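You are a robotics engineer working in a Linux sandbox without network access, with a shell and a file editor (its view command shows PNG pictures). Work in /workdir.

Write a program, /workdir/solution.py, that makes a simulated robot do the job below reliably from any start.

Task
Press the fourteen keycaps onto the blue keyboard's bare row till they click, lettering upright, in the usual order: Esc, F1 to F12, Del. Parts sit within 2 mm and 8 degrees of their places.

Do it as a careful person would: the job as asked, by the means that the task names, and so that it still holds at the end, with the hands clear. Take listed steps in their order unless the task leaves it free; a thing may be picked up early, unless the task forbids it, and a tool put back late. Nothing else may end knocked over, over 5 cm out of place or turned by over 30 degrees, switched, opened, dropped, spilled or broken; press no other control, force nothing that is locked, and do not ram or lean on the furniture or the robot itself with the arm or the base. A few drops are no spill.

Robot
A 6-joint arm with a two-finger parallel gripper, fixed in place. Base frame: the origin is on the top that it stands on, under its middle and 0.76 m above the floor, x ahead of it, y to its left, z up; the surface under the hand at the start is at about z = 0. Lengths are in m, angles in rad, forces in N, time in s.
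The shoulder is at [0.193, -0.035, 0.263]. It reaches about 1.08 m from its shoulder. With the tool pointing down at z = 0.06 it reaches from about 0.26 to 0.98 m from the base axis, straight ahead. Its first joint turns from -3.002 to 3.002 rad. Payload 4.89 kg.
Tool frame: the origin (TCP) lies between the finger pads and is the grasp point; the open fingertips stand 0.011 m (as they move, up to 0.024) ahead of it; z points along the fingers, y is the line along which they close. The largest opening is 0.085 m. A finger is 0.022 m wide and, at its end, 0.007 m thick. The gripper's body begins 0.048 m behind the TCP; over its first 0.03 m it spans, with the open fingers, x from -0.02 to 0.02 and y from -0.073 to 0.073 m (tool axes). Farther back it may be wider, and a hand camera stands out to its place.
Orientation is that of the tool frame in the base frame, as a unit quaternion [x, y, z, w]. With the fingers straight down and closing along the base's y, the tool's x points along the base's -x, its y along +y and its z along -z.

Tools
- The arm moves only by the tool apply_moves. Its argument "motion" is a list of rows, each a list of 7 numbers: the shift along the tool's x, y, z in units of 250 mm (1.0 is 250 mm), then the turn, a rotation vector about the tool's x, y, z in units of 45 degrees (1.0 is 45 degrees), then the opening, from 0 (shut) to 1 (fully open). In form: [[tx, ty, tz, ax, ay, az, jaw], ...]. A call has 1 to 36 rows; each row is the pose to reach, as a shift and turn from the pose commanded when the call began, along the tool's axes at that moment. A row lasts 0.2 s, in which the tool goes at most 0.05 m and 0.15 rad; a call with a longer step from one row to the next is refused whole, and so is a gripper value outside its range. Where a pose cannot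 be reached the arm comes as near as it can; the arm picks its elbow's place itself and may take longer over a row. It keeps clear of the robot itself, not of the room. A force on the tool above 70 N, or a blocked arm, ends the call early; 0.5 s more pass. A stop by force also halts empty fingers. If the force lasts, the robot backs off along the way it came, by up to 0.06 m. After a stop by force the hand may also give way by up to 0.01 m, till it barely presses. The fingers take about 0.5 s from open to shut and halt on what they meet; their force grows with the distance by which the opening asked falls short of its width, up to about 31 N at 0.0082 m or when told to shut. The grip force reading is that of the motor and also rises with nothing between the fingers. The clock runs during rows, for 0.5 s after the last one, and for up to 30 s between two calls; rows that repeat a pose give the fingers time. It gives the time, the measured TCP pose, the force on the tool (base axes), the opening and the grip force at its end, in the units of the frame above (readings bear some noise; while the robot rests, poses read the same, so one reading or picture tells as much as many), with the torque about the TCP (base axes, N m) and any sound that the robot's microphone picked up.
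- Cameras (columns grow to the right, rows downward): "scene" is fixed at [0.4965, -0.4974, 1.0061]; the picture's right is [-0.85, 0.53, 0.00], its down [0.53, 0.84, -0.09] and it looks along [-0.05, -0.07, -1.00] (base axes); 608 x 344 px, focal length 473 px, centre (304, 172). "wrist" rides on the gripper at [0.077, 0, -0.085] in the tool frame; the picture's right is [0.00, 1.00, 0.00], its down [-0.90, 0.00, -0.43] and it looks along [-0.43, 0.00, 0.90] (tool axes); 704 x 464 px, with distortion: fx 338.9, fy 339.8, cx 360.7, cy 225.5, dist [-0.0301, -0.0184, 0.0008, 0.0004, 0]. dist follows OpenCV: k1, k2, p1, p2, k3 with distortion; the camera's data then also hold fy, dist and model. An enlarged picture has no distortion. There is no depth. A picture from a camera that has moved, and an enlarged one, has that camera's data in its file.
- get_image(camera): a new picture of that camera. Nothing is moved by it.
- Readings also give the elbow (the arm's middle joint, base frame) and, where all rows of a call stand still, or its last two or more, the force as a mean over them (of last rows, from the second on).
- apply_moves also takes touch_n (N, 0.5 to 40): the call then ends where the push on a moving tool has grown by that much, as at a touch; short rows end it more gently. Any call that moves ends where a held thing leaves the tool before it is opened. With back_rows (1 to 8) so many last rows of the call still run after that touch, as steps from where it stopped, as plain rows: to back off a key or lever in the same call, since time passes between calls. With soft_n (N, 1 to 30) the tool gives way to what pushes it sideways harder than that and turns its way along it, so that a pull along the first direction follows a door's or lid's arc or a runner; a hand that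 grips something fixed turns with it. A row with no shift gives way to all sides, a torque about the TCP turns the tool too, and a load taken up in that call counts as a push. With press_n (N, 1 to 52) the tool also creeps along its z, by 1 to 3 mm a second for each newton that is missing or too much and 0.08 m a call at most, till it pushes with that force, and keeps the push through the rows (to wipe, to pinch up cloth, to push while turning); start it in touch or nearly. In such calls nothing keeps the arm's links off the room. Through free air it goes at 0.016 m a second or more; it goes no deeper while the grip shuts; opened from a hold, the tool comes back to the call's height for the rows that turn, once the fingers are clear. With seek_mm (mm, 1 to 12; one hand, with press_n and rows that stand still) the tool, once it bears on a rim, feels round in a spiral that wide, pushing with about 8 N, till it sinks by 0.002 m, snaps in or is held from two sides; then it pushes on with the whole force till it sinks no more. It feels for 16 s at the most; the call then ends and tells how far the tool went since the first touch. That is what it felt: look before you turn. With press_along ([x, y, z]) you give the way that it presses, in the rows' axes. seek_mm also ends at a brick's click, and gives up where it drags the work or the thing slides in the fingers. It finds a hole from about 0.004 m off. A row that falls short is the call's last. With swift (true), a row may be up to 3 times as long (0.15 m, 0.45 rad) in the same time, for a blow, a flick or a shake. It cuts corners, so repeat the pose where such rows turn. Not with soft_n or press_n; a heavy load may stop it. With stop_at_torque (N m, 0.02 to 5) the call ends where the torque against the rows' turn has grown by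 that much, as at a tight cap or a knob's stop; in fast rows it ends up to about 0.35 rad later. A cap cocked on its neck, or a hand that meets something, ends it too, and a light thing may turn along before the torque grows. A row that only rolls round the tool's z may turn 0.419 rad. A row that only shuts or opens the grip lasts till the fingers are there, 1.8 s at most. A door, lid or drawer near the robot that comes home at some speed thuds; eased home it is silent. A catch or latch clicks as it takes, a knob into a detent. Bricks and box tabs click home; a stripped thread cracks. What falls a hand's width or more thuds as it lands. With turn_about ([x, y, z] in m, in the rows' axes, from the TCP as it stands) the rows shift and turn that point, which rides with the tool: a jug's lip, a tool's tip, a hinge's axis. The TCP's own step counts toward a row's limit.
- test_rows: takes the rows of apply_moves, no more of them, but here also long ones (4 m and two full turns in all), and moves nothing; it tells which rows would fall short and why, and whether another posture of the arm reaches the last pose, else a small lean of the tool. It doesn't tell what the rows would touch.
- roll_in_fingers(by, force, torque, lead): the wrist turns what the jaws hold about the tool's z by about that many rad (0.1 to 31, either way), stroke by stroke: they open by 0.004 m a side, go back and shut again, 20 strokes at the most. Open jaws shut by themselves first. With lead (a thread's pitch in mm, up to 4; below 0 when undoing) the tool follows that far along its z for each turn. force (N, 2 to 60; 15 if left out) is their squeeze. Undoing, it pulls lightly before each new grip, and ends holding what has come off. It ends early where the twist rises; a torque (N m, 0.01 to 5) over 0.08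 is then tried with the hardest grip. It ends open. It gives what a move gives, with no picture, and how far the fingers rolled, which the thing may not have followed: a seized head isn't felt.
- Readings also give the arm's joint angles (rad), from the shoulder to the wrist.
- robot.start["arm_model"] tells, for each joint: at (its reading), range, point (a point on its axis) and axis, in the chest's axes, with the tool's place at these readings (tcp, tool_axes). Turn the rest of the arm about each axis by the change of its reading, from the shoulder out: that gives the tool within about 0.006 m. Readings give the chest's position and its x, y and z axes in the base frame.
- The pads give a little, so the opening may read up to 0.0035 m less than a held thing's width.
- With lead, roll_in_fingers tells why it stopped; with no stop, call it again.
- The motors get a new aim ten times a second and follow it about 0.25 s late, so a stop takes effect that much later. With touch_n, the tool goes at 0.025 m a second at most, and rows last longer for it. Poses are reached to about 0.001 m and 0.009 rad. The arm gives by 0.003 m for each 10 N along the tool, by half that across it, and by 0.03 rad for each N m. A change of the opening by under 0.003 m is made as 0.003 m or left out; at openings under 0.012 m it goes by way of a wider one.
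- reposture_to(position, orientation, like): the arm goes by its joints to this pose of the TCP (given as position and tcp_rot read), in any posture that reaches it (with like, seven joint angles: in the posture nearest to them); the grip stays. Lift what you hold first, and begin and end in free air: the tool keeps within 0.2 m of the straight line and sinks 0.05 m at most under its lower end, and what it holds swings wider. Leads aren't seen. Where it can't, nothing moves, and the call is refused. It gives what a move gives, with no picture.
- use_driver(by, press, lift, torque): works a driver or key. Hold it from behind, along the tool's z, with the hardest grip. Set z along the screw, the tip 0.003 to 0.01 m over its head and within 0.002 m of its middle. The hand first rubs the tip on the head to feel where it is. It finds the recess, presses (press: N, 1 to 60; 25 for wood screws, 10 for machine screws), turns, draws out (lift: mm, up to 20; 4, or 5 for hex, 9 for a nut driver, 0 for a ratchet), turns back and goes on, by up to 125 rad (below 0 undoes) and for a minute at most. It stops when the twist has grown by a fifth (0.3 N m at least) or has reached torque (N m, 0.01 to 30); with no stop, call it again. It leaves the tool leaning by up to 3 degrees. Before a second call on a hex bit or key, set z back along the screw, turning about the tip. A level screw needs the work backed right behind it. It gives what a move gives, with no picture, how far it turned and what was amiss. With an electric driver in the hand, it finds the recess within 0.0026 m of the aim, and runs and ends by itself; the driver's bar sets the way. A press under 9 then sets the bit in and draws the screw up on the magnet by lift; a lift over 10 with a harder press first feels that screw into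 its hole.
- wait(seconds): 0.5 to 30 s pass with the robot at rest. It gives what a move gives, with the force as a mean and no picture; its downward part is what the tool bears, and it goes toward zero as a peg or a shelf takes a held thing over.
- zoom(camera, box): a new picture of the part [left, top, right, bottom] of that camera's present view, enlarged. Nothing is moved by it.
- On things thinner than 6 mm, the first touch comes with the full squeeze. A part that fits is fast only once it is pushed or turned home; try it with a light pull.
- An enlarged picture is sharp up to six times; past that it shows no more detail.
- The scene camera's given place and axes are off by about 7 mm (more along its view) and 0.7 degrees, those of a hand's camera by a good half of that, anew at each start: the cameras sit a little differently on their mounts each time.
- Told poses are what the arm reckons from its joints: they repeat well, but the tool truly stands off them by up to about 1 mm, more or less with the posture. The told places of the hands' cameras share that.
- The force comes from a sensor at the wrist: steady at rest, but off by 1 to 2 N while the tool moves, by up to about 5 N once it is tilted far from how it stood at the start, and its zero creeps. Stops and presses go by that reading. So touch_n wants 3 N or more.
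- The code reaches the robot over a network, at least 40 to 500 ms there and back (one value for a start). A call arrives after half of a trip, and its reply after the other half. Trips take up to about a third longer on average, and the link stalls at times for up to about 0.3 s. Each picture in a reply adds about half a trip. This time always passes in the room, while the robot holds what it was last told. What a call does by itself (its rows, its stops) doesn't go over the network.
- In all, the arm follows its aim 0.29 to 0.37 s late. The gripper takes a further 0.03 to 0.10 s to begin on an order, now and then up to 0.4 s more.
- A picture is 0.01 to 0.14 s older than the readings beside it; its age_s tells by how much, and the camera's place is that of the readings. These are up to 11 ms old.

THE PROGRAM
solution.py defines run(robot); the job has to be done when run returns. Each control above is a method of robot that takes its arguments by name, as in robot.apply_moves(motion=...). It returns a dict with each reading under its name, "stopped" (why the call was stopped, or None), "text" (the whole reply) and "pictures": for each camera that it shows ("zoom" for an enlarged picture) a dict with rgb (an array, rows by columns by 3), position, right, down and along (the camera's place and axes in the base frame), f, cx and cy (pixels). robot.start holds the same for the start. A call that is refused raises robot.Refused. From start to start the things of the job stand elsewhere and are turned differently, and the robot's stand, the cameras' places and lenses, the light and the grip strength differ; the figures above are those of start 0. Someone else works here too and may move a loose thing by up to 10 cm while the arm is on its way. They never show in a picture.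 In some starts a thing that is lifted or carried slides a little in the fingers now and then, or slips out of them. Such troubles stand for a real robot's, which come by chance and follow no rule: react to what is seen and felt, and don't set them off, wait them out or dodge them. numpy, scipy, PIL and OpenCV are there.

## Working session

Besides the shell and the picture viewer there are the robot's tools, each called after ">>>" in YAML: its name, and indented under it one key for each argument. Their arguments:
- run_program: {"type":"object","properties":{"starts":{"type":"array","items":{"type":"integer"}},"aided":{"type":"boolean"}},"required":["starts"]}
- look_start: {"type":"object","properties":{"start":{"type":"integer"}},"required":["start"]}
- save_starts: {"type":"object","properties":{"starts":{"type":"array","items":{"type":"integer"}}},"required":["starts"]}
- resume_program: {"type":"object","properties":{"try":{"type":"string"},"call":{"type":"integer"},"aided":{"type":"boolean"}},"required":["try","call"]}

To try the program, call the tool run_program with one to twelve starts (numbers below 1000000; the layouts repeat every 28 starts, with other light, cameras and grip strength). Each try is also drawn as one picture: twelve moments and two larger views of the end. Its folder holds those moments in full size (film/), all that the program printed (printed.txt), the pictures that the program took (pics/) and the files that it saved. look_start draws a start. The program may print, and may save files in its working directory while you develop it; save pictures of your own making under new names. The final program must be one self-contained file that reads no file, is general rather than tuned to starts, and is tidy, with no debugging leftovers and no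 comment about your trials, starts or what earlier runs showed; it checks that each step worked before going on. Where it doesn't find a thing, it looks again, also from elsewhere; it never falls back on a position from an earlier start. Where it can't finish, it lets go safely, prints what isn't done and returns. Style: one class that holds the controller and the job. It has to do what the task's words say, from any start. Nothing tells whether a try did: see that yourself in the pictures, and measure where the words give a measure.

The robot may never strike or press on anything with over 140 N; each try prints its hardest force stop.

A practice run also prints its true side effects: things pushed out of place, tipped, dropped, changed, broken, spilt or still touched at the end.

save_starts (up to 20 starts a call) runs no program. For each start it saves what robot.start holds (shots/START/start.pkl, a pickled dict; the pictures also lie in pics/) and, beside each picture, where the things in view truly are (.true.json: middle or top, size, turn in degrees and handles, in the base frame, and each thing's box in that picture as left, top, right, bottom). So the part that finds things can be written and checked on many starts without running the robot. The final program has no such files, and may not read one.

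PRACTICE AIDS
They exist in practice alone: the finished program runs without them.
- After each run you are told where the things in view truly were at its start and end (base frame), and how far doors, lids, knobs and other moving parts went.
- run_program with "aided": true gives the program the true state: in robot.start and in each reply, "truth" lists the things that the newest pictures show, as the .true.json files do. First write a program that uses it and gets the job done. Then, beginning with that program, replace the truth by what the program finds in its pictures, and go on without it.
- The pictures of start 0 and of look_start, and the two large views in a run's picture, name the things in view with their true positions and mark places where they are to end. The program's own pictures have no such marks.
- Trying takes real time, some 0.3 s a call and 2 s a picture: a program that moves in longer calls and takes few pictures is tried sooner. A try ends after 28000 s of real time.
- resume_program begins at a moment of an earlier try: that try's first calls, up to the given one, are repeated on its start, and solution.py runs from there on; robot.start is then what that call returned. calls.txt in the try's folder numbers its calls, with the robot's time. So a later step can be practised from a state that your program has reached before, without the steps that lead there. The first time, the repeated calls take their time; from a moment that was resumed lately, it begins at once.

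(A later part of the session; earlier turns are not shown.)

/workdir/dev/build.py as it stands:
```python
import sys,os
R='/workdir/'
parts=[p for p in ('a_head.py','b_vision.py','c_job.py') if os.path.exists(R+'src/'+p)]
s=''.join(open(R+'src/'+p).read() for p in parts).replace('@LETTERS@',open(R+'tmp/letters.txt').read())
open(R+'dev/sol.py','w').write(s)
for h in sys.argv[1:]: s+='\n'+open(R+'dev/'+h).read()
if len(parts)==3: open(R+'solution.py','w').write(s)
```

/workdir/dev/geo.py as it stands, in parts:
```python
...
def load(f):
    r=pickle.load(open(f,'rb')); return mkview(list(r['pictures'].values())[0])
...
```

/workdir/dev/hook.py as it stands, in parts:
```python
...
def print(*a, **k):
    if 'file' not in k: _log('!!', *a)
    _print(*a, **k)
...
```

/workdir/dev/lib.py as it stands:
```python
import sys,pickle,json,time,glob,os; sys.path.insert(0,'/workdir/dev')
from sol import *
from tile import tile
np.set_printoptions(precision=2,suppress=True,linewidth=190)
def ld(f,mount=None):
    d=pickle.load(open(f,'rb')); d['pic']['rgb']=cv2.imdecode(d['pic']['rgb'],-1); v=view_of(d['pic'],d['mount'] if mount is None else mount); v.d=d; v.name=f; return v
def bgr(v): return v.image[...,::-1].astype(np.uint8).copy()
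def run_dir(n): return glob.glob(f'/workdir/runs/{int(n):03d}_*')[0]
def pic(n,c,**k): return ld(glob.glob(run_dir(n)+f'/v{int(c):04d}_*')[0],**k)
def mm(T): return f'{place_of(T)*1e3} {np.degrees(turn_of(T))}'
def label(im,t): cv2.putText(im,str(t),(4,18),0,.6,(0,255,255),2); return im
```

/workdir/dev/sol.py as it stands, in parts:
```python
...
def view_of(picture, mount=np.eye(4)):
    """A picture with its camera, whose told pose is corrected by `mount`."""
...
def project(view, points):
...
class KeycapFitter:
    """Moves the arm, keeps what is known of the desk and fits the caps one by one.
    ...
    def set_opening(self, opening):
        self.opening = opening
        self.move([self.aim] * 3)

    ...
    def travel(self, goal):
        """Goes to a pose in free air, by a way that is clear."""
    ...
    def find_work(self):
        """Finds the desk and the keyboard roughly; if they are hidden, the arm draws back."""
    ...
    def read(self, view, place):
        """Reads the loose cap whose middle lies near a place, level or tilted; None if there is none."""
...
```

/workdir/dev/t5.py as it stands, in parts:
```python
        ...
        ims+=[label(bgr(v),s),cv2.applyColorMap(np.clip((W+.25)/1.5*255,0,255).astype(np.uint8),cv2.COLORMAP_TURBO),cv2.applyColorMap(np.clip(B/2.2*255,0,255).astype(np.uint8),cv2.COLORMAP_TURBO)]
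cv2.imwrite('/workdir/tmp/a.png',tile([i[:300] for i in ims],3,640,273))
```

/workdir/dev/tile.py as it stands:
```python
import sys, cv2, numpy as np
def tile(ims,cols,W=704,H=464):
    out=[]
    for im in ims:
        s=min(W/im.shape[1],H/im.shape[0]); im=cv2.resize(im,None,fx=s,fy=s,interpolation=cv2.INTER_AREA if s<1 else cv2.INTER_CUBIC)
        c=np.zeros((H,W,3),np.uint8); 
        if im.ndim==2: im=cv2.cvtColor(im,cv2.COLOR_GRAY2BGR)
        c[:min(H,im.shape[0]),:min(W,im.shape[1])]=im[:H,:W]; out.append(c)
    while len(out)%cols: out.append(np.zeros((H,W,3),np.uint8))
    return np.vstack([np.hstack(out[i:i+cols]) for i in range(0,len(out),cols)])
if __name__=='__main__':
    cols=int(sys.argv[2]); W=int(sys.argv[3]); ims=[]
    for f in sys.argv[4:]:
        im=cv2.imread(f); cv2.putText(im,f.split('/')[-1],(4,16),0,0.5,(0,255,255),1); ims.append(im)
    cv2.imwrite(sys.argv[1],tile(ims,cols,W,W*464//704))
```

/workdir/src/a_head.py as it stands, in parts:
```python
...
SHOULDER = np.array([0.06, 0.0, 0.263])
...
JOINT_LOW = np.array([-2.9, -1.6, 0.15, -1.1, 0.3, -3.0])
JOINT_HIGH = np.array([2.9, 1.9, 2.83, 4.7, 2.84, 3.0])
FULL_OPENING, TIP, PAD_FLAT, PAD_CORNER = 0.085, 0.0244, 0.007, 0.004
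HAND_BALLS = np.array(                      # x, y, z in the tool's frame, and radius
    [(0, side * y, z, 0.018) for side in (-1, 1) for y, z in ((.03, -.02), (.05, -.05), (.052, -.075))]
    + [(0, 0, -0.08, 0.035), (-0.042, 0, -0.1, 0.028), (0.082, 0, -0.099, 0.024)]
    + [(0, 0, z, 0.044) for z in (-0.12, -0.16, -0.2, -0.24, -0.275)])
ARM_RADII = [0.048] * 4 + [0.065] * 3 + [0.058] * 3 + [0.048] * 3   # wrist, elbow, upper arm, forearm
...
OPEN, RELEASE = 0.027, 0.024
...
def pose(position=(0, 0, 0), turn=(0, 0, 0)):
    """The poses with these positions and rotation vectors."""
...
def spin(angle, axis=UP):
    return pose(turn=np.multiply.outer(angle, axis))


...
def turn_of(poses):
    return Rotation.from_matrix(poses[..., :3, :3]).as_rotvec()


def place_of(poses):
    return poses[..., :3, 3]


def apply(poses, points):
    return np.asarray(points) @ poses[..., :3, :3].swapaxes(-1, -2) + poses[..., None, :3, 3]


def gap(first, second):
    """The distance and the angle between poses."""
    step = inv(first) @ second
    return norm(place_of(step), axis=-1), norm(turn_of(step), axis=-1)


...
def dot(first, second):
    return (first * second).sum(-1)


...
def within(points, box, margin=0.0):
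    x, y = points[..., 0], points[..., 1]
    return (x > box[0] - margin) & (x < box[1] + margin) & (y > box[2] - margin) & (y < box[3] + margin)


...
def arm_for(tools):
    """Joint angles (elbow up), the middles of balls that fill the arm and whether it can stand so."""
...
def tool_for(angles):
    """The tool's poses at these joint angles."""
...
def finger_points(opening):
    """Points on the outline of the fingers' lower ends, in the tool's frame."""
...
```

```bash
cd /workdir; L=runs/017_start12/log.txt; p(){ awk -v a=$2 -v b=$3 '/^#/{n=substr($1,2)+0} n>=a&&n<=b' $1 | sed 's/fit\/insert\///; s/fit\/pick\///' | cut -c1-${4:-130}; echo; }; p $L 130 144; p $L 160 174; p $L 226 241
```

```text
#130 t223 press 2 [ 943.1 -335.2   32.5] F [-4.7, 2.5, 18.6] w 0.0164 21.0  
#131 t224 press 2 [ 942.9 -335.1   32.3] F [-1.0, 0.5, 20.9] w 0.0164 20.7  
#132 t226 press 2 [ 942.9 -335.    32.3] F [-1.3, 0.5, 22.6] w 0.0164 20.5  
#133 t227 press 2 [ 942.9 -335.    32.2] F [-2.5, 1.4, 25.7] w 0.0164 20.9  
#134 t229 press 2 [ 942.9 -335.    32.2] F [-2.9, 1.5, 27.3] w 0.0164 21.1  
#135 t230 press 2 [ 942.9 -335.    32.2] F [-4.5, 1.9, 30.6] w 0.0164 20.4  
#136 t231 press 2 [ 942.8 -335.    32.1] F [-2.3, 2.1, 31.6] w 0.0164 20.7  
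#137 t233 press 2 [ 942.7 -335.    32.1] F [-3.2, 2.5, 34.3] w 0.0164 20.7  
#138 t234 press 2 [ 942.7 -334.9   32. ] F [-4.4, 1.5, 37.3] w 0.0164 21.6  
#139 t236 press 2 [ 940.9 -334.2   23.3] F [-4.9, 0.6, 5.0] w 0.018 20.8  
#140 t238 press 3 [ 943.1 -335.1   37.9] F [-0.9, -0.2, -0.6] w 0.018 20.3  
  pressed False [-0.56  0.4   4.59]
#141 t240 rise 4 [ 945.2 -335.6   82.4] F [-0.6, -0.1, -0.3] w 0.018 20.5  
#142 t241 travel 2 [ 936.2 -334.1   60.4] F [-0.3, -0.2, -0.4] w 0.018 20.7  
#143 get_image picture
#144 zoom insert/measure_held/close_up
  held F2 0.994 vs plan [-2.1   0.87 10.51] [-0.27 -0.3   0.56] tip -6.5 ERR [-0.89 -1.14 -1.61] [-0.1  -0.34 -0.32] tilt 3
  seat F2 [ 0.15 -0.08  0.  ] [0. 0. 0.]

#160 t269 insert/press/feel_down 10 [ 943.2 -335.8   34. ] F [-0.6, -0.1, 0.3] w 0.0164 20.7  stopped in row 10: the force on the 
#161 t270 press 2 [ 943.1 -335.8   33.8] F [-0.9, 0.3, 1.7] w 0.0164 20.7  
#162 t272 press 2 [ 943.1 -335.8   33.7] F [-1.7, 0.6, 5.5] w 0.0164 20.7  
#163 t273 press 2 [ 943.1 -335.8   33.7] F [-2.6, -0.7, 7.0] w 0.0164 20.8  
#164 t274 press 2 [ 943.1 -335.9   33.6] F [-4.1, 1.5, 10.3] w 0.0164 21.0  
#165 t276 press 2 [ 943.1 -335.8   33.6] F [-4.1, 0.0, 11.9] w 0.0164 20.4  
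#166 t277 press 2 [ 942.9 -335.8   33.5] F [-1.8, -0.2, 14.6] w 0.0164 21.1  
#167 t279 press 2 [ 943.  -335.6   33.4] F [-2.1, -0.2, 16.1] w 0.0164 20.8  
#168 t280 press 2 [ 942.9 -335.7   32.9] F [-3.3, 0.4, 18.9] w 0.0164 20.9  
#169 t281 press 2 [ 942.8 -335.9   32.5] F [-3.5, 0.4, 20.4] w 0.0164 20.9  
#170 t283 press 2 [ 942.8 -335.9   32.4] F [-4.3, 1.1, 22.8] w 0.0164 20.9  
#171 t284 press 2 [ 942.8 -335.9   32.2] F [-5.0, 1.4, 24.4] w 0.0164 21.5  
#172 t286 press 2 [ 942.4 -335.6   25.5] F [-2.0, -0.3, 16.5] w 0.018 20.2  
#173 t287 press 3 [ 942.  -335.7   26. ] F [-2.7, -2.8, 1.8] w 0.018 20.5  
  pressed False [-1.19 -0.52 -7.24]
#174 t289 rise 4 [ 942.1 -335.3   56.1] F [-0.8, 0.3, -0.7] w 0.018 20.9  

#226 zoom insert/measure_held/close_up
  held F3 0.969 vs plan [-1.42  0.53  1.46] [-0.03 -0.04 -1.84] tip 2.5 ERR [-1.23 -0.14  0.4 ] [-0.28 -0.25  0.25] tilt 0
  seat F3 [ 0.65 -0.28  0.  ] [0. 0. 0.]
#227 t388 insert/press/feel_down 11 [ 917.3 -326.9   32.1] F [-1.7, -0.6, 0.3] w 0.0168 20.7  stopped in row 9: the force on the t
#228 t390 press 2 [ 917.2 -326.9   31.8] F [-1.4, -0.8, 2.9] w 0.0168 21.2  
#229 t391 press 2 [ 917.2 -326.9   31.8] F [-1.9, -0.2, 6.5] w 0.0168 20.7  
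#230 t393 press 2 [ 917.1 -327.    31.7] F [-2.4, -0.3, 8.3] w 0.0168 21.0  
#231 t394 press 2 [ 917.1 -327.    31.7] F [-3.2, 0.2, 11.4] w 0.0168 20.8  
#232 t395 press 2 [ 917.  -327.1   31.6] F [-3.8, 0.4, 13.2] w 0.0168 21.4  
#233 t397 press 2 [ 917.  -327.    31.5] F [-1.4, 0.2, 15.7] w 0.0168 20.8  
#234 t398 press 2 [ 917.  -327.    31.4] F [-1.7, 0.6, 17.2] w 0.0168 20.6  
#235 t400 press 2 [ 917.  -326.8   30.7] F [-1.9, -1.2, 19.0] w 0.0168 20.6  
#236 t401 press 2 [ 917.  -326.9   30.6] F [-2.4, 0.8, 20.5] w 0.0168 21.4  
#237 t402 press 2 [ 917.  -326.9   30.6] F [-3.1, -0.3, 23.7] w 0.0168 21.2  
#238 t404 press 2 [ 916.9 -326.7   26.9] F [1.3, -1.2, 17.3] w 0.0176 22.1  
#239 t405 press 2 [ 916.4 -326.7   22.7] F [0.4, 1.7, 15.2] w 0.018 21.0  
#240 t406 press 2 [ 916.3 -326.6   22.7] F [-0.4, -1.1, 1.4] w 0.018 21.3  
  pressed False [-1.41 -0.04 -7.42]
#241 t408 rise 4 [ 916.9 -326.6   53.1] F [-1.0, -0.8, -0.3] w 0.018 20.9  
```

```bash
cd /workdir; cat > dev/p.sh <<'E'
#!/bin/bash
# p.sh rundir from to [width]
awk -v a=$2 -v b=$3 '/^#/{n=substr($1,2)+0} n>=a&&n<=b' /workdir/runs/$1/log.txt | sed 's/fit\/insert\///; s/fit\/pick\///; s/_run_code\///' | grep -v 'get_image\|zoom' | cut -c1-${4:-130}; echo
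E
chmod +x dev/p.sh; dev/p.sh 017_start4 352 370 150;  dev/p.sh 017_start4 418 438 150; grep '^#441' runs/017_start4/log.txt; ls runs/017_start4/film; sed -n '440,443p' runs/017_start4/calls.txt | cut -c1-400
```

```text
#352 t522 travel 4 [639.4  20.9  78. ] F [-0.4, -1.2, 0.1] w 0.0269 0.0  
  read [636.02  16.48   4.75] F9 0.998 [635.01  16.33  -0.44] [ 0.    0.   53.44] ERR [ 0.01  0.33 -0.44] [ 0.   -0.    0.44] tilt 0
  grip F9 lean 35 open 27 direct [0.] room 3.8 q [-0.    0.81  1.6   2.02  2.05 -0.84]
#355 t527 feel_down 9 [638.7  21.   28.4] F [-0.3, -1.5, 0.7] w 0.0269 0.1  
#356 t528 set_opening 3 [638.8  21.1  28.6] F [-0.49, -1.34, 1.47] w 0.0168 20.8  
#357 t530 rise 5 [638.9  21.   78.2] F [-0.5, -1.6, 0.4] w 0.0168 20.8  
  held F9 0.997 vs plan [-0.64  0.35 -0.11] [-0.01  0.37  0.52] tip 4.1 ERR [-0.39  0.01 -0.64] [0.26 0.28 0.99] tilt 0
#360 t534 travel 13 [292.8  56.4  80.5] F [0.4, -1.1, 0.4] w 0.0168 20.4  
  held F9 0.951 vs plan [-0.38  0.11 -0.76] [ 0.02 -1.1  -0.19] tip 4.8 ERR [-0.39  0.28 -1.04] [ 0.12 -1.54 -0.4 ] tilt 0
  seat F9 [ 0.61 -0.2   0.  ] [0. 0. 0.]
#363 t538 insert/press/feel_down 10 [292.7  41.2  54.3] F [-0.8, -0.8, 1.2] w 0.0168 20.9  stopped in row 9: the force on the tool changed by as much 
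#364 t539 press 2 [292.6  41.5  54. ] F [0.6, -2.2, 3.0] w 0.0168 21.0  
#365 t540 press 2 [292.7  42.5  52.3] F [-2.2, 1.3, -2.3] w 0.0168 20.3 snap 
#366 t541 press 2 [292.5  42.8  50.5] F [1.6, -4.1, -8.9] w 0.0173 20.2  
  pressed True [-0.24  1.27 -2.89]
#367 t543 set_opening 3 [292.9  43.5  51.5] F [-1.25, 1.38, 4.46] w 0.0244 0.1  
#368 t545 rise 3 [292.5  43.7  81.4] F [-0.4, -0.7, 0.2] w 0.0244 0.0  
  sits F9 True 0.998 [ 4.47  0.17 -0.19] [ 0.    0.   -0.18]
  grip F10 lean 50 open 33 direct [0.] room 5.7 q [-0.6   0.97  2.18  3.95  1.96 -2.79]

#418 t628 insert/press/feel_down 10 [293.6  62.   54.6] F [-0.3, -1.2, 0.8] w 0.0168 21.0  stopped in row 9: the force on the tool changed by as much 
#419 t629 press 2 [293.6  62.1  54.3] F [0.3, -0.8, 4.0] w 0.0168 20.6  
#420 t630 press 2 [293.   62.8  52.9] F [-2.3, 4.1, 14.5] w 0.0168 21.3 snap 
#421 t631 press 2 [292.8  63.   51.5] F [-0.3, 1.1, -6.2] w 0.0173 21.0  
  pressed True [-0.66  1.14 -1.85]
#422 t634 set_opening 3 [292.1  62.5  51.2] F [-2.16, -1.13, 1.07] w 0.0232 0.1  
#423 t635 rise 3 [292.2  62.6  81.2] F [0.0, -0.7, 0.5] w 0.0237 0.1  
  sits F10 True 0.998 [3.05 0.58 0.11] [-0.   -0.    0.53]
  grip F11 lean 25 open 27 direct [0.] room 3.4 q [-0.44  0.73  1.69  2.01  1.41  0.36]
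#426 t641 travel 20 [549.6 -46.8  78.8] F [-0.4, -0.5, 0.2] w 0.0276 0.1  
#427 t643 travel 7 [622.9 -77.3  78.1] F [-0.6, -0.3, 0.1] w 0.0276 0.0  
  read [621.19 -74.61   4.78] F11 0.998 [620.32 -74.86  -0.43] [ -0.    -0.   -47.99] ERR [ 0.32  0.14 -0.43] [ 0.   -0.    1.01] tilt 0
  grip F11 lean 25 open 27 direct [0.] room 4.0 q [-0.45  0.73  1.69  2.01  1.41  0.36]
#430 t647 feel_down 9 [621.7 -76.7  28.6] F [-0.3, -0.2, 0.2] w 0.0276 0.1  
#431 t649 set_opening 3 [621.7 -76.7  28.7] F [-0.11, -0.19, 0.43] w 0.0168 20.8  
#432 t650 rise 5 [621.6 -77.   78.7] F [-0.2, -0.3, -0.5] w 0.0168 20.9  
  held F11 0.992 vs plan [ 0.1   0.87 -0.3 ] [-0.03 -0.21  0.45] tip 4.3 ERR [ 0.7   0.33 -1.05] [ 0.01 -0.29  0.45] tilt 0
#435 t656 travel 20 [372.2  50.3  80.1] F [0.1, -1.0, 0.4] w 0.0168 20.7  
#436 t658 travel 7 [294.1  89.6  80. ] F [0.2, -0.7, 0.8] w 0.0161 21.1  
  held F11 0.988 vs plan [-0.19  0.34 -1.34] [-0.11  1.5   0.76] tip 5.3 ERR [-0.33 -0.05  0.21] [-0.04  1.5   0.59] tilt 1
  seat F11 [2.41 0.2  0.  ] [0. 0. 0.]

#441 t664 fit/insert/press 2 [292.8  82.   55.2] F [0.2, 2.4, -4.7] w 0.0163 21.1  stopped in row 2: the force on the tool passed its limit at 78 N (the readings are from after the stop); the c
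00_0s.png
01_36s.png
02_61s.png
03_95s.png
04_138s.png
05_179s.png
06_250s.png
07_311s.png
08_428s.png
09_593s.png
10_661s.png
11_748s.png
440 662.5 s apply_moves
441 663.5 s apply_moves
442 666.7 s apply_moves
443 668.0 s apply_moves
```

```bash
cd /workdir; ls dev; ls runs; grep -l test_rows dev/* ; grep -h -i -m6 'short\|itself' runs/*/printed.txt | cut -c1-420 | sort | uniq | head -8
```

```text
ba1.py
ba2.py
ba3.py
base.py
build.py
desk0.py
e1.py
ed.py
geo.py
hook.py
kin0.py
last.sh
lib.py
mont.py
only_survey.py
p.sh
p_room.py
rep.py
show.py
sol.py
t1.py
t2.py
t3.py
t4.py
t5.py
t6.py
t7.py
tile.py
tmpl.py
tmpl2.py
tmpl3.py
tmpl4.py
002_start1
004_start4
005_start4
006_start2
007_start2
008_start13
009_start2
010_start13
011_start13
012_start2
013_start2
014_start2
015_start1
015_start12
015_start22
015_start34
015_start38
015_start4
016_start22
017_start12
017_start25
017_start3
017_start4
would fall short: row 7 (row 7: the arm would meet the robot's body; short by 0.044 m and 0.0 rad; another posture of the arm reaches the last pose)
{'stopped': None, 'text': "would fall short: row 11, 12 (row 11: the arm would meet the robot's body; short by 0.0 m and 0.105 rad; no clear posture reaches the last pose from here; it does with the tool turned by [0.0, -0.262, 0.0] rad about the base axes)", 'would fall short': "row 11, 12 (row 11: the arm would meet the robot's body; short by 0.0 m and 0.105 rad; no clear posture reaches the last pose from here; it
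```

```bash
cd /workdir; cat > dev/p_self.py <<'E'
def run(robot):
    import re
    j = KeycapFitter(robot); rng = np.random.default_rng(1); out = []
    j.find_work()
    home = pose((0.45, 0.0, 0.15), (0, np.pi, 0)); j.travel(home); j.set_opening(OPEN)
    q0 = arm_for(j.aim)[0]
    while len(out) < 900:
        rho = rng.uniform(0.14, 0.34); az = rng.uniform(-1.7, 1.7); la = rng.uniform(0, 2 * np.pi); le = rng.uniform(0, 1.0)
        T = pose((0.06 + rho * np.cos(az), rho * np.sin(az), rng.uniform(0.02, 0.12)), le * np.array([np.cos(la), np.sin(la), 0])) @ spin(rng.uniform(0, 6.3)) @ spin(np.pi, (0, 1, 0))
        q = arm_for(T)[0]
        if not ((q > JOINT_LOW) & (q < JOINT_HIGH + (0, 0, .1, 0, 0, 0))).all() or abs(tool_for(q) - T).max() > 1e-4: continue
        s = np.r_[np.linspace(0.1, 0.6, 6), np.linspace(0.62, 1, 28)][:, None]
        Q = q0 + s * (q - q0); P = tool_for(Q)
        steps = inv(j.aim) @ P
        rows = np.c_[place_of(steps) / 0.25, turn_of(steps) / (np.pi / 4), np.full(len(steps), OPEN / FULL_OPENING)]
        try: r = robot.test_rows(motion=rows.tolist())
        except robot.Refused as e: out.append((Q, 'refused ' + str(e))); continue
        out.append((Q, r['text']))
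    pickle.dump(out, open('self.pkl', 'wb'))
E
python3 dev/build.py hook.py p_self.py
```

```text
(no output)
```

>>> run_program:
  starts: [4]

```text
start 4: the program ran to its end; ended at 143 s after 903 calls; force stops 0; side effects: none; picture: runs/018_start4/film.png
truly, at the start (base frame, m): blue keyboard middle [0.347, -0.023, 0.017], turned 90.0 degrees; keycap middle [0.484, 0.024, 0.01], turned -156.0 degrees; keycap middle [0.532, 0.024, 0.01], turned 174.0 degrees; keycap middle [0.536, -0.078, 0.01], turned 7.0 degrees; keycap middle [0.607, -0.156, 0.006], turned 101.0 degrees; keycap middle [0.602, 0.164, 0.006], turned -105.0 degrees; keycap middle [0.414, 0.191, 0.006], turned 65.0 degrees; keycap middle [0.612, -0.261, 0.006], turned 57.0 degrees; keycap middle [0.248, -0.216, 0.006], turned 16.0 degrees; keycap middle [0.523, 0.07, 0.01], turned -37.0 degrees; keycap middle [0.635, 0.016, 0.006], turned 53.0 degrees; keycap middle [0.561, -0.303, 0.006], turned -37.0 degrees; keycap middle [0.62, -0.075, 0.006], turned -49.0 degrees; keycap middle [0.422, -0.215, 0.006], turned 154.0 degrees; keycap middle [0.479, -0.063, 0.01], turned -150.0 degrees; drying tray middle [0.508, -0.152, 0.004], turned 90.0 degrees
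truly, at the end (base frame, m): blue keyboard middle [0.347, -0.023, 0.017], turned 90.0 degrees; keycap middle [0.484, 0.024, 0.01], turned -156.0 degrees; keycap middle [0.532, 0.024, 0.01], turned 174.0 degrees; keycap middle [0.536, -0.078, 0.01], turned 7.0 degrees; keycap middle [0.607, -0.156, 0.006], turned 101.0 degrees; keycap middle [0.602, 0.164, 0.006], turned -105.0 degrees; keycap middle [0.414, 0.191, 0.006], turned 65.0 degrees; keycap middle [0.612, -0.261, 0.006], turned 57.0 degrees; keycap middle [0.248, -0.216, 0.006], turned 16.0 degrees; keycap middle [0.523, 0.07, 0.01], turned -37.0 degrees; keycap middle [0.635, 0.016, 0.006], turned 53.0 degrees; keycap middle [0.561, -0.303, 0.006], turned -37.0 degrees; keycap middle [0.62, -0.075, 0.006], turned -49.0 degrees; keycap middle [0.422, -0.215, 0.006], turned 154.0 degrees; keycap middle [0.479, -0.063, 0.01], turned -150.0 degrees; drying tray middle [0.508, 0.092, 0.004], turned 90.0 degrees
```

```bash
cd /workdir/dev; cat > t8.py <<'E'
from lib import *
import re,collections
import matplotlib; matplotlib.use('Agg'); import matplotlib.pyplot as plt
D=pickle.load(open('/workdir/runs/018_start4/self.pkl','rb'))
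print(collections.Counter(re.sub(r'[\d.,\-]+','',t.split('(')[1].split(';')[0] if '(' in t else t)[:70] for _,t in D))
ok=[];bad=[]
for Q,t in D:
    if t.startswith('refused'): continue
    m=re.search(r'\(row (\d+)',t)
    if m: k=int(m[1])-1; ok+=list(Q[6:k]); bad.append(Q[k])
    else: ok+=list(Q[6:])
ok=np.array(ok);bad=np.array(bad); np.savez('/workdir/tmp/self.npz',ok=ok,bad=bad)
print(len(ok),len(bad),'model ok on bad',arm_for(tool_for(bad))[2].sum(),'model bad on ok',(~arm_for(tool_for(ok))[2]).sum())
f,a=plt.subplots(2,3,figsize=(15,9))
for Q,c,s in((ok,'c',2),(bad,'r',8)):
    T=tool_for(Q); _,B,_=arm_for(T); ah=np.c_[np.cos(Q[:,0]),np.sin(Q[:,0])]
    mid=B[:,0]-SHOULDER; out=dot(mid[:,:2],ah)
    a[0,0].scatter(out,mid[:,2],s,c); a[0,0].set_title('wrist out/high')
    a[0,1].scatter(Q[:,2],Q[:,3],s,c); a[0,1].set_title('elbow/pitch')
    a[0,2].scatter(Q[:,2],Q[:,4],s,c); a[0,2].set_title('elbow/lean')
    a[1,0].scatter(Q[:,3],Q[:,4],s,c); a[1,0].set_title('pitch/lean')
    a[1,1].scatter(T[:,0,3],T[:,1,3],s,c); a[1,1].set_title('tcp')
    a[1,2].scatter(Q[:,3],Q[:,5],s,c); a[1,2].set_title('pitch/roll')
plt.tight_layout(); plt.savefig('/workdir/tmp/a.png',dpi=85)
E
python3 t8.py
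```

```text
Traceback (most recent call last):
  File "/workdir/dev/t8.py", line 3, in <module>
    import matplotlib; matplotlib.use('Agg'); import matplotlib.pyplot as plt
    ^^^^^^^^^^^^^^^^^
ModuleNotFoundError: No module named 'matplotlib'
```

```bash
cd /workdir/dev; cat >> lib.py <<'E'
def scatter(sets,title,W=480,H=400):
    im=np.full((H,W,3),255,np.uint8); A=np.vstack([s for s,_,_ in sets]); lo,hi=A.min(0),A.max(0)
    f=lambda p:np.c_[40+(p[:,0]-lo[0])/(hi[0]-lo[0])*(W-50),H-25-(p[:,1]-lo[1])/(hi[1]-lo[1])*(H-50)].astype(int)
    for s,c,r in sets:
        for p in f(s): cv2.circle(im,tuple(map(int,p)),r,c,-1)
    for t in np.linspace(0,1,5):
        v=lo+t*(hi-lo); p=f(v[None])[0]
        cv2.putText(im,f'{v[0]:.2f}',(int(p[0])-25,H-6),0,.42,0,1); cv2.putText(im,f'{v[1]:.2f}',(0,int(p[1])),0,.42,0,1)
    cv2.putText(im,title,(60,15),0,.55,0,1); return im
E
cat > t8.py <<'E'
from lib import *
import re,collections
D=pickle.load(open('/workdir/runs/018_start4/self.pkl','rb'))
print(collections.Counter(re.sub(r'[\d.,\-]+','',t.split('(')[1].split(';')[0] if '(' in t else t)[:70] for _,t in D))
ok=[];bad=[]
for Q,t in D:
    if t.startswith('refused'): continue
    m=re.search(r'\(row (\d+)',t)
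    if m: k=int(m[1])-1; ok+=list(Q[6:k]); bad.append(Q[k])
    else: ok+=list(Q[6:])
ok=np.array(ok);bad=np.array(bad); np.savez('/workdir/tmp/self.npz',ok=ok,bad=bad)
print(len(ok),len(bad),'model ok on bad',arm_for(tool_for(bad))[2].sum(),'model bad on ok',(~arm_for(tool_for(ok))[2]).sum())
def feats(Q):
    T=tool_for(Q); _,B,_=arm_for(T); ah=np.c_[np.cos(Q[:,0]),np.sin(Q[:,0])]
    mid=B[:,0]-SHOULDER; out=dot(mid[:,:2],ah)
    return {'out/high':np.c_[out,mid[:,2]],'elbow/pitch':Q[:,[2,3]],'elbow/lean':Q[:,[2,4]],'pitch/lean':Q[:,[3,4]],'tcp':T[:,:2,3],'pitch/roll':Q[:,[3,5]]}
a,b=feats(ok),feats(bad)
cv2.imwrite('/workdir/tmp/a.png',tile([scatter([(a[k],(200,200,0),1),(b[k],(0,0,255),2)],k) for k in a],3,480,400))
E
python3 t8.py
```

```text
Counter({'every row is in reach': 489, "row : the arm would meet the robot's body": 374, 'row : joint  at its end ': 37})
19946 411 model ok on bad 199 model bad on ok 833
```

View /workdir/tmp/a.png

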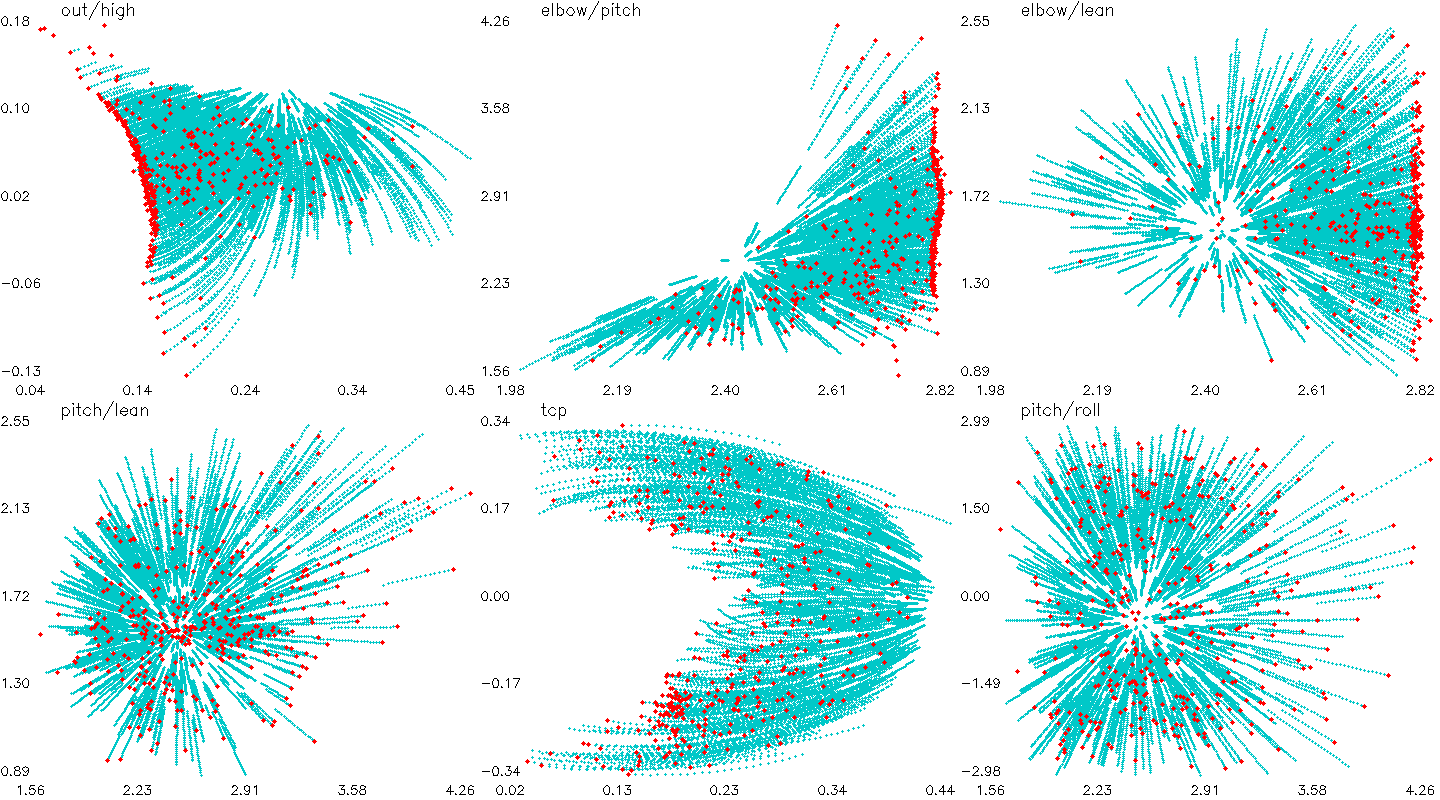

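```bash
cd /workdir/dev; cat > t9.py <<'E'
from lib import *
import re,collections
from scipy.optimize import minimize
D=pickle.load(open('/workdir/runs/018_start4/self.pkl','rb'))
J=[(re.search(r'joint (\S+) at',t)[1],Q[int(re.search(r'\(row (\d+)',t)[1])-1]) for Q,t in D if 'at its end' in t]
print(collections.Counter(j for j,_ in J)); print(np.array([q for _,q in J])[:8]); print([t for _,t in D if 'at its end' in t][0][:300])
z=np.load('/workdir/tmp/self.npz'); ok=z['ok']
bad=np.array([Q[int(re.search(r'\(row (\d+)',t)[1])-1] for Q,t in D if 'body' in t]); bad=bad[bad[:,2]<2.775]
pts=finger_points(OPEN)[::3]; B=np.vstack([HAND_BALLS,np.c_[pts,0*pts[:,0]]])
Pb,Po=apply(tool_for(bad),B[:,:3]),apply(tool_for(ok),B[:,:3])
def dist(P,p):
    d=np.stack([P[...,0]-p[0],abs(P[...,1])-p[1],P[...,2]-p[2]],-1)
    return (norm(np.maximum(d,p[3]*0),axis=-1)+np.minimum(d.max(-1),0)-B[:,3]).min(-1)
best=None
for x0 in ([.15,.17,.1,0,.01],[.17,.15,.05,0,.02],[.2,.2,.06,0,.0]):
    r=minimize(lambda p:np.minimum(abs(dist(Pb,p)-p[4]),.02).sum()+0.3*np.maximum(p[4]-dist(Po[::3],p),0).sum(),x0,method='Nelder-Mead')
    p=r.x; db,do=dist(Pb,p),dist(Po,p); print(p*1e3,r.fun,len(bad),np.quantile(db,[0,.1,.5,.8,.9,.95,1])*1e3,np.quantile(do,[0,.001,.01])*1e3)
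    if best is None or r.fun<best[0]: best=(r.fun,p,db)
print(np.c_[bad,tool_for(bad)[:,:3,3]*1e3,best[2]*1e3][best[2]>best[1][4]+.008])
E
python3 t9.py
```

```text
Counter({'6': 37})
[[-1.6   0.13  2.59  2.62  1.5   1.59]
 [-1.43  0.2   2.74  2.95  1.57  1.74]
 [-1.26  0.36  2.17  1.88  1.92  2.01]
 [-1.    0.26  2.78  3.17  1.45  2.16]
 [-1.67  0.29  2.4   2.21  1.53  1.49]
 [-1.53  0.37  2.63  3.02  1.86  1.62]
 [-0.78  0.21  2.71  3.    1.7   2.35]
 [ 1.11  0.08  2.73  2.78  1.59 -2.04]]
would fall short: row 16, 17, 18, 19, 20, 21, 22, 23, 24, 25, 26, 27, 28, 29, 30, 31, 32, 33, 34 (row 16: joint 6 at its end (1 is at the shoulder); short by 0.003 m and 1.623 rad; no clear posture reaches the last pose from here; it does with the tool turned by [-0.105, 0.244, 0.0] rad about the ba
[208.11 238.78 129.79  14.56 -55.34] 2.891017823756581 173 [-93.18 -60.43 -30.53  14.55  36.03  60.09  98.09] [-94.77 -82.62 -60.82]
[214.63 257.58 147.93 -78.05 -68.94] 2.8617242609999014 173 [-111.31  -71.12  -45.94   -2.06   21.     45.48   88.51] [-113.38  -98.23  -75.63]
[153.13 175.43  70.9    0.69   0.24] 3.023623058792506 173 [-34.28  -2.29  38.67  86.51 111.24 126.99 170.56] [-34.3  -23.73  -0.98]
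[[   0.59    0.82    2.76 ...  250.31   56.59  -11.12]
 [  -1.89    0.34    2.51 ... -262.37   43.43  -18.52]
 [  -1.98    0.21    2.33 ... -303.79  109.03   21.02]
 ...
 [  -1.92    0.23    2.48 ... -285.1    75.94    1.  ]
 [  -1.01   -0.95    2.71 ...   -1.12  190.54   54.26]
 [  -0.13   -0.55    2.69 ...  129.78  155.6    -0.39]]
```

```bash
cd /workdir/dev; python3 - <<'E'
s=open('t9.py').read()
s=s.replace("bad=bad[bad[:,2]<2.775]","bad=bad[bad[:,2]<2.775]; H=pose((.45,0,.15),(0,np.pi,0)); bad=bad[gap(H,tool_for(bad))[1]<2.7]; np.set_printoptions(threshold=9999); bad=bad[bad[:,1]>-.3]")
s=s.replace("print(collections.Counter(j for j,_ in J)); print(np.array([q for _,q in J])[:8]); print([t for _,t in D if 'at its end' in t][0][:300])","")
s=s.replace("+.008])","+.008][:25])")
open('t9.py','w').write(s)
E
python3 t9.py
```

```text
[144.14 121.29 101.97   1.67   7.45] 1.673844598560429 98 [ -7.48   7.47  68.02 107.17 123.34 139.53 175.81] [-5.43  6.26 20.31]
[171.91 197.05 109.26   9.71 -26.84] 1.5874776105987822 98 [-68.96 -29.51  -6.43  41.57  60.21  72.35 109.91] [-65.76 -48.5  -27.01]
[203.52 234.28 125.29  35.95 -54.7 ] 1.5582018630411119 98 [-88.67 -56.42 -39.61   0.26  24.97  33.66  74.67] [-90.26 -78.12 -56.32]
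[[  -1.71    0.06    2.52    2.      1.53    0.46  175.74 -206.72   98.96  -43.89]
 [   0.59    0.82    2.76    4.15    1.86    0.9   317.97  250.31   56.59    8.72]
 [  -1.89    0.34    2.51    2.24    1.22   -0.09  201.4  -262.37   43.43    1.83]
 [  -1.98    0.21    2.33    1.88    1.32   -0.28  138.91 -303.79  109.03   44.32]
 [  -1.63   -0.02    2.59    1.92    1.66   -1.87  165.76 -143.43  104.7   -45.01]
 [   0.65    0.89    2.73    3.7     2.13    1.17  267.46  165.15  -16.52  -39.09]
 [  -1.73    0.37    2.3     1.88    1.58   -2.    153.07 -247.2    69.3   -19.52]
 [  -1.92    0.45    2.13    1.77    1.42   -1.84  121.43 -329.61   76.96   62.82]
 [   0.56    1.06    2.6     4.26    2.22    2.41  379.29  186.9    28.78    4.94]
 [  -1.46    0.42    2.4     2.11    1.7     0.66  185.27 -204.03   32.36  -45.15]
 [  -1.17    0.19    2.47    2.06    1.99   -1.95  177.84 -186.81   93.43  -41.25]
 [  -1.69   -0.13    2.7     2.35    1.58   -0.85  165.1  -220.01   98.56  -34.39]
 [  -1.67    0.23    2.47    2.14    1.67   -1.05  148.43 -233.25   66.26  -32.91]
 [  -1.95    0.12    2.69    2.8     1.51    0.41   96.13 -308.66   70.95   20.74]
 [  -1.88    0.33    2.66    2.58    1.19   -1.78  211.82 -257.28   31.    -27.91]
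 [  -1.45   -0.26    2.69    2.07    1.74   -2.24  170.25 -145.57  118.65  -34.19]
 [  -1.68   -0.27    2.75    2.36    1.56    0.    174.25 -209.52  109.48  -37.75]
 [  -1.98    0.13    2.72    2.87    1.55   -2.48   77.81 -306.26   69.16    8.76]
 [  -1.54    0.02    2.69    2.59    1.74   -2.06  160.42 -241.31   83.03  -34.19]
 [  -1.41    0.08    2.51    2.06    1.79    1.26  173.21 -191.14   97.81  -40.5 ]
 [  -1.49   -0.01    2.57    2.19    1.73   -2.09  172.23 -207.36  101.06  -41.19]
 [  -1.88    0.06    2.53    2.15    1.29   -0.46  182.37 -273.53  100.1    22.38]
 [  -1.97    0.32    2.35    1.9     1.54   -0.99  107.46 -254.75   73.79   -8.05]
 [  -1.43    0.14    2.62    2.52    1.76    0.98  181.31 -228.93   63.41  -40.02]
 [   0.62    0.94    2.7     4.03    2.13    1.28  322.93  195.65   16.41  -11.92]]
```

```bash
cd /workdir/dev; cat > t9.py <<'E'
from lib import *
import re
from scipy.optimize import minimize
D=pickle.load(open('/workdir/runs/018_start4/self.pkl','rb'))
ok=np.load('/workdir/tmp/self.npz')['ok']
bad=np.array([Q[int(re.search(r'\(row (\d+)',t)[1])-1] for Q,t in D if 'body' in t]); H=pose((.45,0,.15),(0,np.pi,0))
bad=bad[(bad[:,2]<2.775)&(gap(H,tool_for(bad))[1]<2.7)]
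pts=finger_points(OPEN)[::3]; B=np.vstack([HAND_BALLS,np.c_[pts,0*pts[:,0]]])
def P(Q): T=tool_for(Q); return np.concatenate([apply(T,B[:,:3]),arm_for(T)[1][:,:4]],1)
R=np.r_[B[:,3],ARM_RADII[:4]]; Pb,Po=P(bad),P(ok)
def dist(P,p):
    d=np.stack([P[...,0]-p[0],np.maximum(P[...,1]-p[1],-p[2]-P[...,1]),P[...,2]-p[3]],-1)
    return (norm(np.maximum(d,0),axis=-1)+np.minimum(d.max(-1),0)-R).min(-1)
best=None
for x0 in ([.15,.12,.22,.1,.01],[.17,.15,.25,.08,.02],[.14,.1,.2,.1,.03]):
    r=minimize(lambda p:np.minimum(abs(dist(Pb,p)-p[4]),.02).sum()+0.3*np.maximum(p[4]-dist(Po[::3],p),0).sum(),x0,method='Nelder-Mead')
    p=r.x; db,do=dist(Pb,p),dist(Po,p); print(p*1e3,r.fun,len(bad),np.quantile(db,[0,.1,.5,.8,.9,.95,1])*1e3,np.quantile(do,[0,.001,.01])*1e3)
    if best is None or r.fun<best[0]: best=(r.fun,p,db)
print(np.c_[bad,tool_for(bad)[:,:3,3]*1e3,best[2]*1e3][best[2]>best[1][4]+.01][:25])
E
python3 t9.py; python3 -c "
import cv2
a=cv2.imread('/workdir/runs/017_start4/film/10_661s.png'); print(a.shape); cv2.imwrite('/workdir/tmp/a.png',a)"
```

```text
[132.73 120.09 203.47  98.32  10.53] 1.1034758515019512 112 [-10.69   4.72  14.62  56.9   80.7   94.2  149.71] [-3.39  8.76 19.31]
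[122.1  113.78 194.01  91.86  22.85] 1.1111528988339372 112 [  2.97  17.67  26.88  66.52  92.57 104.95 162.13] [ 8.67 18.74 30.89]
[129.43 118.55 200.77  96.35  14.1 ] 1.101919387575607 112 [ -6.8    8.48  18.3   59.61  84.32  97.39 153.55] [-0.7 11.8 22.8]
[[   0.59    0.82    2.76    4.15    1.86    0.9   317.97  250.31   56.59   57.9 ]
 [  -1.89    0.34    2.51    2.24    1.22   -0.09  201.4  -262.37   43.43   43.57]
 [  -1.98    0.21    2.33    1.88    1.32   -0.28  138.91 -303.79  109.03   77.87]
 [   0.65    0.89    2.73    3.7     2.13    1.17  267.46  165.15  -16.52   44.05]
 [   0.65   -0.38    2.76    2.2     1.44    1.22   92.83  233.34  118.56   82.78]
 [  -1.92    0.45    2.13    1.77    1.42   -1.84  121.43 -329.61   76.96   96.33]
 [  -1.07   -0.93    2.71    1.79    1.56    0.27  249.15  -63.4   196.3   123.75]
 [  -1.69   -0.13    2.7     2.35    1.58   -0.85  165.1  -220.01   98.56   24.7 ]
 [  -1.95    0.12    2.69    2.8     1.51    0.41   96.13 -308.66   70.95   57.6 ]
 [  -1.88    0.33    2.66    2.58    1.19   -1.78  211.82 -257.28   31.     37.39]
 [  -1.54   -0.68    2.77    2.09    1.45    0.3   228.24 -169.08  160.08   87.  ]
 [  -1.98    0.13    2.72    2.87    1.55   -2.48   77.81 -306.26   69.16   45.98]
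 [   0.16   -0.56    2.74    2.06    1.67   -0.22  204.66  136.07  145.5    68.49]
 [  -1.88    0.06    2.53    2.15    1.29   -0.46  182.37 -273.53  100.1    63.92]
 [  -1.97    0.32    2.35    1.9     1.54   -0.99  107.46 -254.75   73.79   25.45]
 [   0.62    0.94    2.7     4.03    2.13    1.28  322.93  195.65   16.41   34.89]
 [  -1.96    0.2     2.38    1.83    1.38   -1.23  148.23 -259.45  105.65   43.57]
 [  -0.24   -0.75    2.74    1.98    1.57   -0.43  255.06   90.62  173.51  124.15]
 [  -1.89    0.21    2.48    2.23    1.38    0.53  156.67 -287.99   67.8    51.64]
 [  -2.1     0.08    2.77    3.03    1.59   -0.77   28.8  -313.65   90.86   60.69]
 [  -1.91    0.22    2.44    2.07    1.38   -2.11  154.55 -271.97   77.89   37.61]
 [  -1.93    0.38    2.4     2.19    1.4    -0.42  135.36 -296.1    37.39   65.08]
 [  -0.3    -0.67    2.71    1.78    1.42    0.39  227.96  125.94  163.48   86.85]
 [  -1.27    0.85    2.61    3.77    2.34    0.19  127.52 -338.7    35.66   26.88]
 [  -1.87    0.2     2.59    2.67    1.8    -0.3    51.36 -298.02   64.9    62.74]]
(400, 640, 3)
```

View /workdir/tmp/a.png

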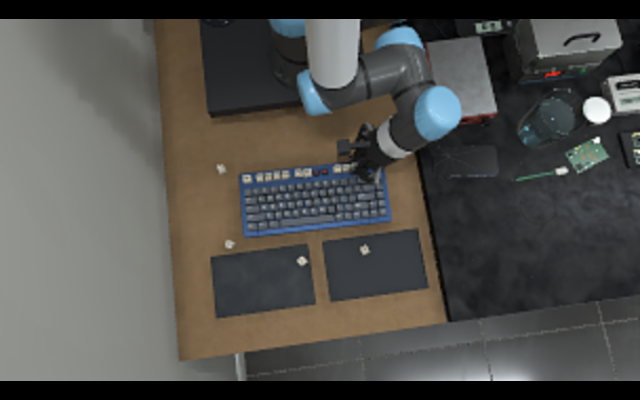

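```bash
cd /workdir/dev; cat >> t9.py <<'E'
print('-----')
dO=dist(Po,best[1]); dB=best[2]
def feats(Q,P):
    T=tool_for(Q)
    return {'base/upper':Q[:,:2],'wrist xy':P[:,len(B),:2],'cam xy':P[:,8,:2],'hand xy':P[:,9,:2],'tcp yz':T[:,1:3,3],'upper/pitch':Q[:,[1,3]]}
m=dB>best[1][4]+.01
a,b,c=feats(ok,Po),feats(bad[m],Pb[m]),feats(bad[~m],Pb[~m])
cv2.imwrite('/workdir/tmp/a.png',tile([scatter([(a[k],(200,200,0),1),(c[k],(0,140,0),2),(b[k],(0,0,255),3)],k) for k in a],3,480,400))
E
python3 t9.py | tail -1
```

```text
-----
```

View /workdir/tmp/a.png

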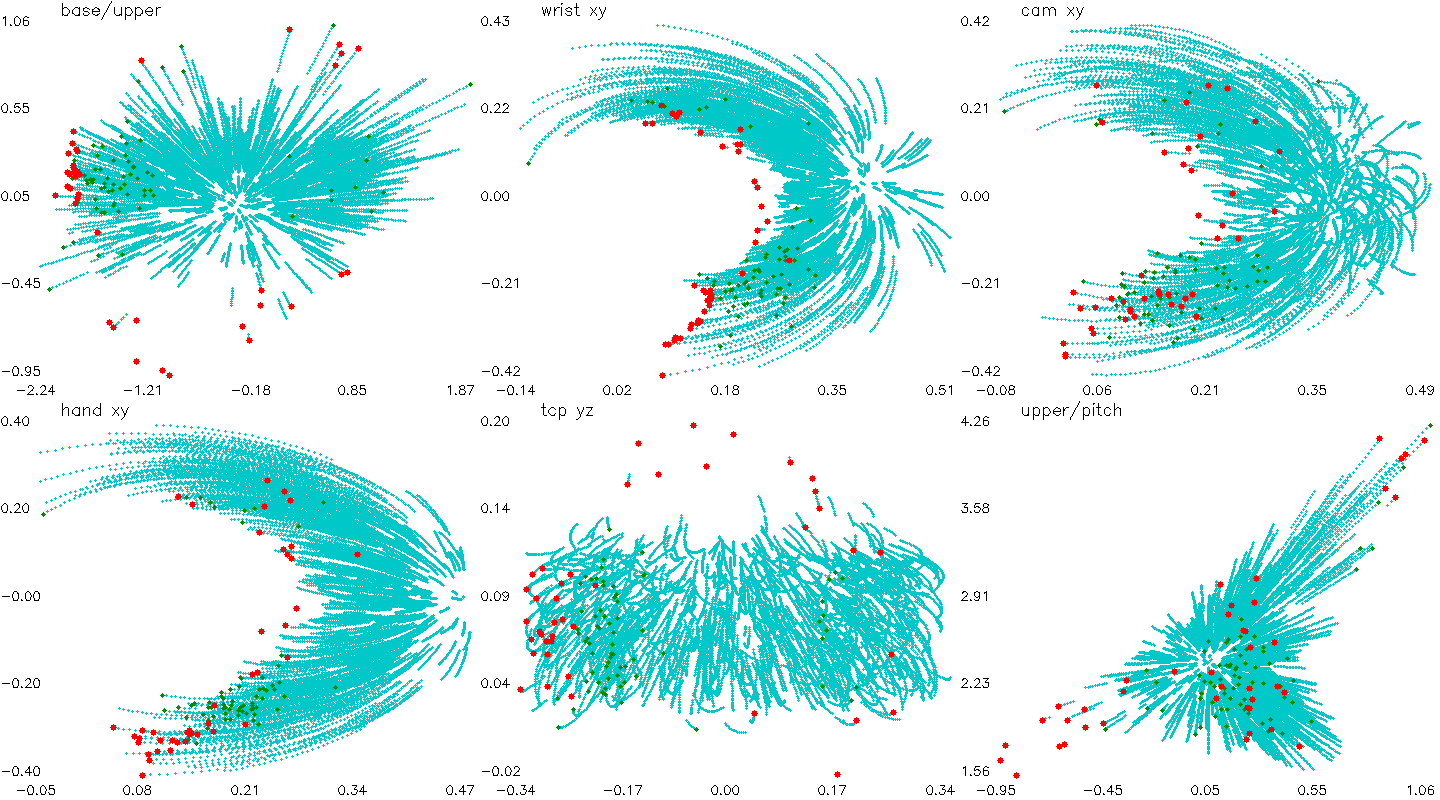

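```bash
cd /workdir/dev; cat > t10.py <<'E'
from lib import *
ims=[]
for s in range(28):
    d=pickle.load(open(f'/workdir/shots/{s}/start.pkl','rb')); v=view_of(d['pictures']['scene'])
    p=project(v,[(-0.05,-0.17,0.15)])[0]
    t=json.load(open(f'/workdir/shots/{s}/pics/000_scene.true.json'))['things']
    c=np.array([x['centre'] for x in t if 'key' in x['name']]); az=np.arctan2(c[:,1],c[:,0]-.06)-np.arcsin(.134/np.hypot(c[:,1],c[:,0]-.06))
    print(s,np.array([az.min(),az.max()]),end='; ')
    if within(p,(30,580,10,330)): ims.append(label(bgr(v),s))
print(len(ims))
cv2.imwrite('/workdir/tmp/a.png',tile(ims[:4],2,760,430))
E
python3 t10.py
```

```text
0 [-1.34 -0.91]; 1 [-0.58 -0.08]; 2 [0.25 0.76]; 3 [-1.34 -0.85]; 4 [-1.34  0.16]; 5 [-1.35 -0.92]; 6 [-0.56 -0.09]; 7 [-0.6 -0. ]; 8 [0.35 0.82]; 9 [0.37 0.84]; 10 [0.24 0.85]; 11 [-0.48 -0.02]; 12 [-0.46 -0.03]; 13 [-1.21  0.18]; 14 [0.33 0.85]; 15 [0.35 0.83]; 16 [0.19 0.72]; 17 [-1.22 -0.85]; 18 [-1.15  0.17]; 19 [0.31 0.83]; 20 [0.21 0.76]; 21 [0.27 0.83]; 22 [0.27 0.77]; 23 [-1.41 -0.86]; 24 [-0.64 -0.06]; 25 [-0.7  -0.08]; 26 [0.33 0.82]; 27 [0.34 0.83]; 6
```

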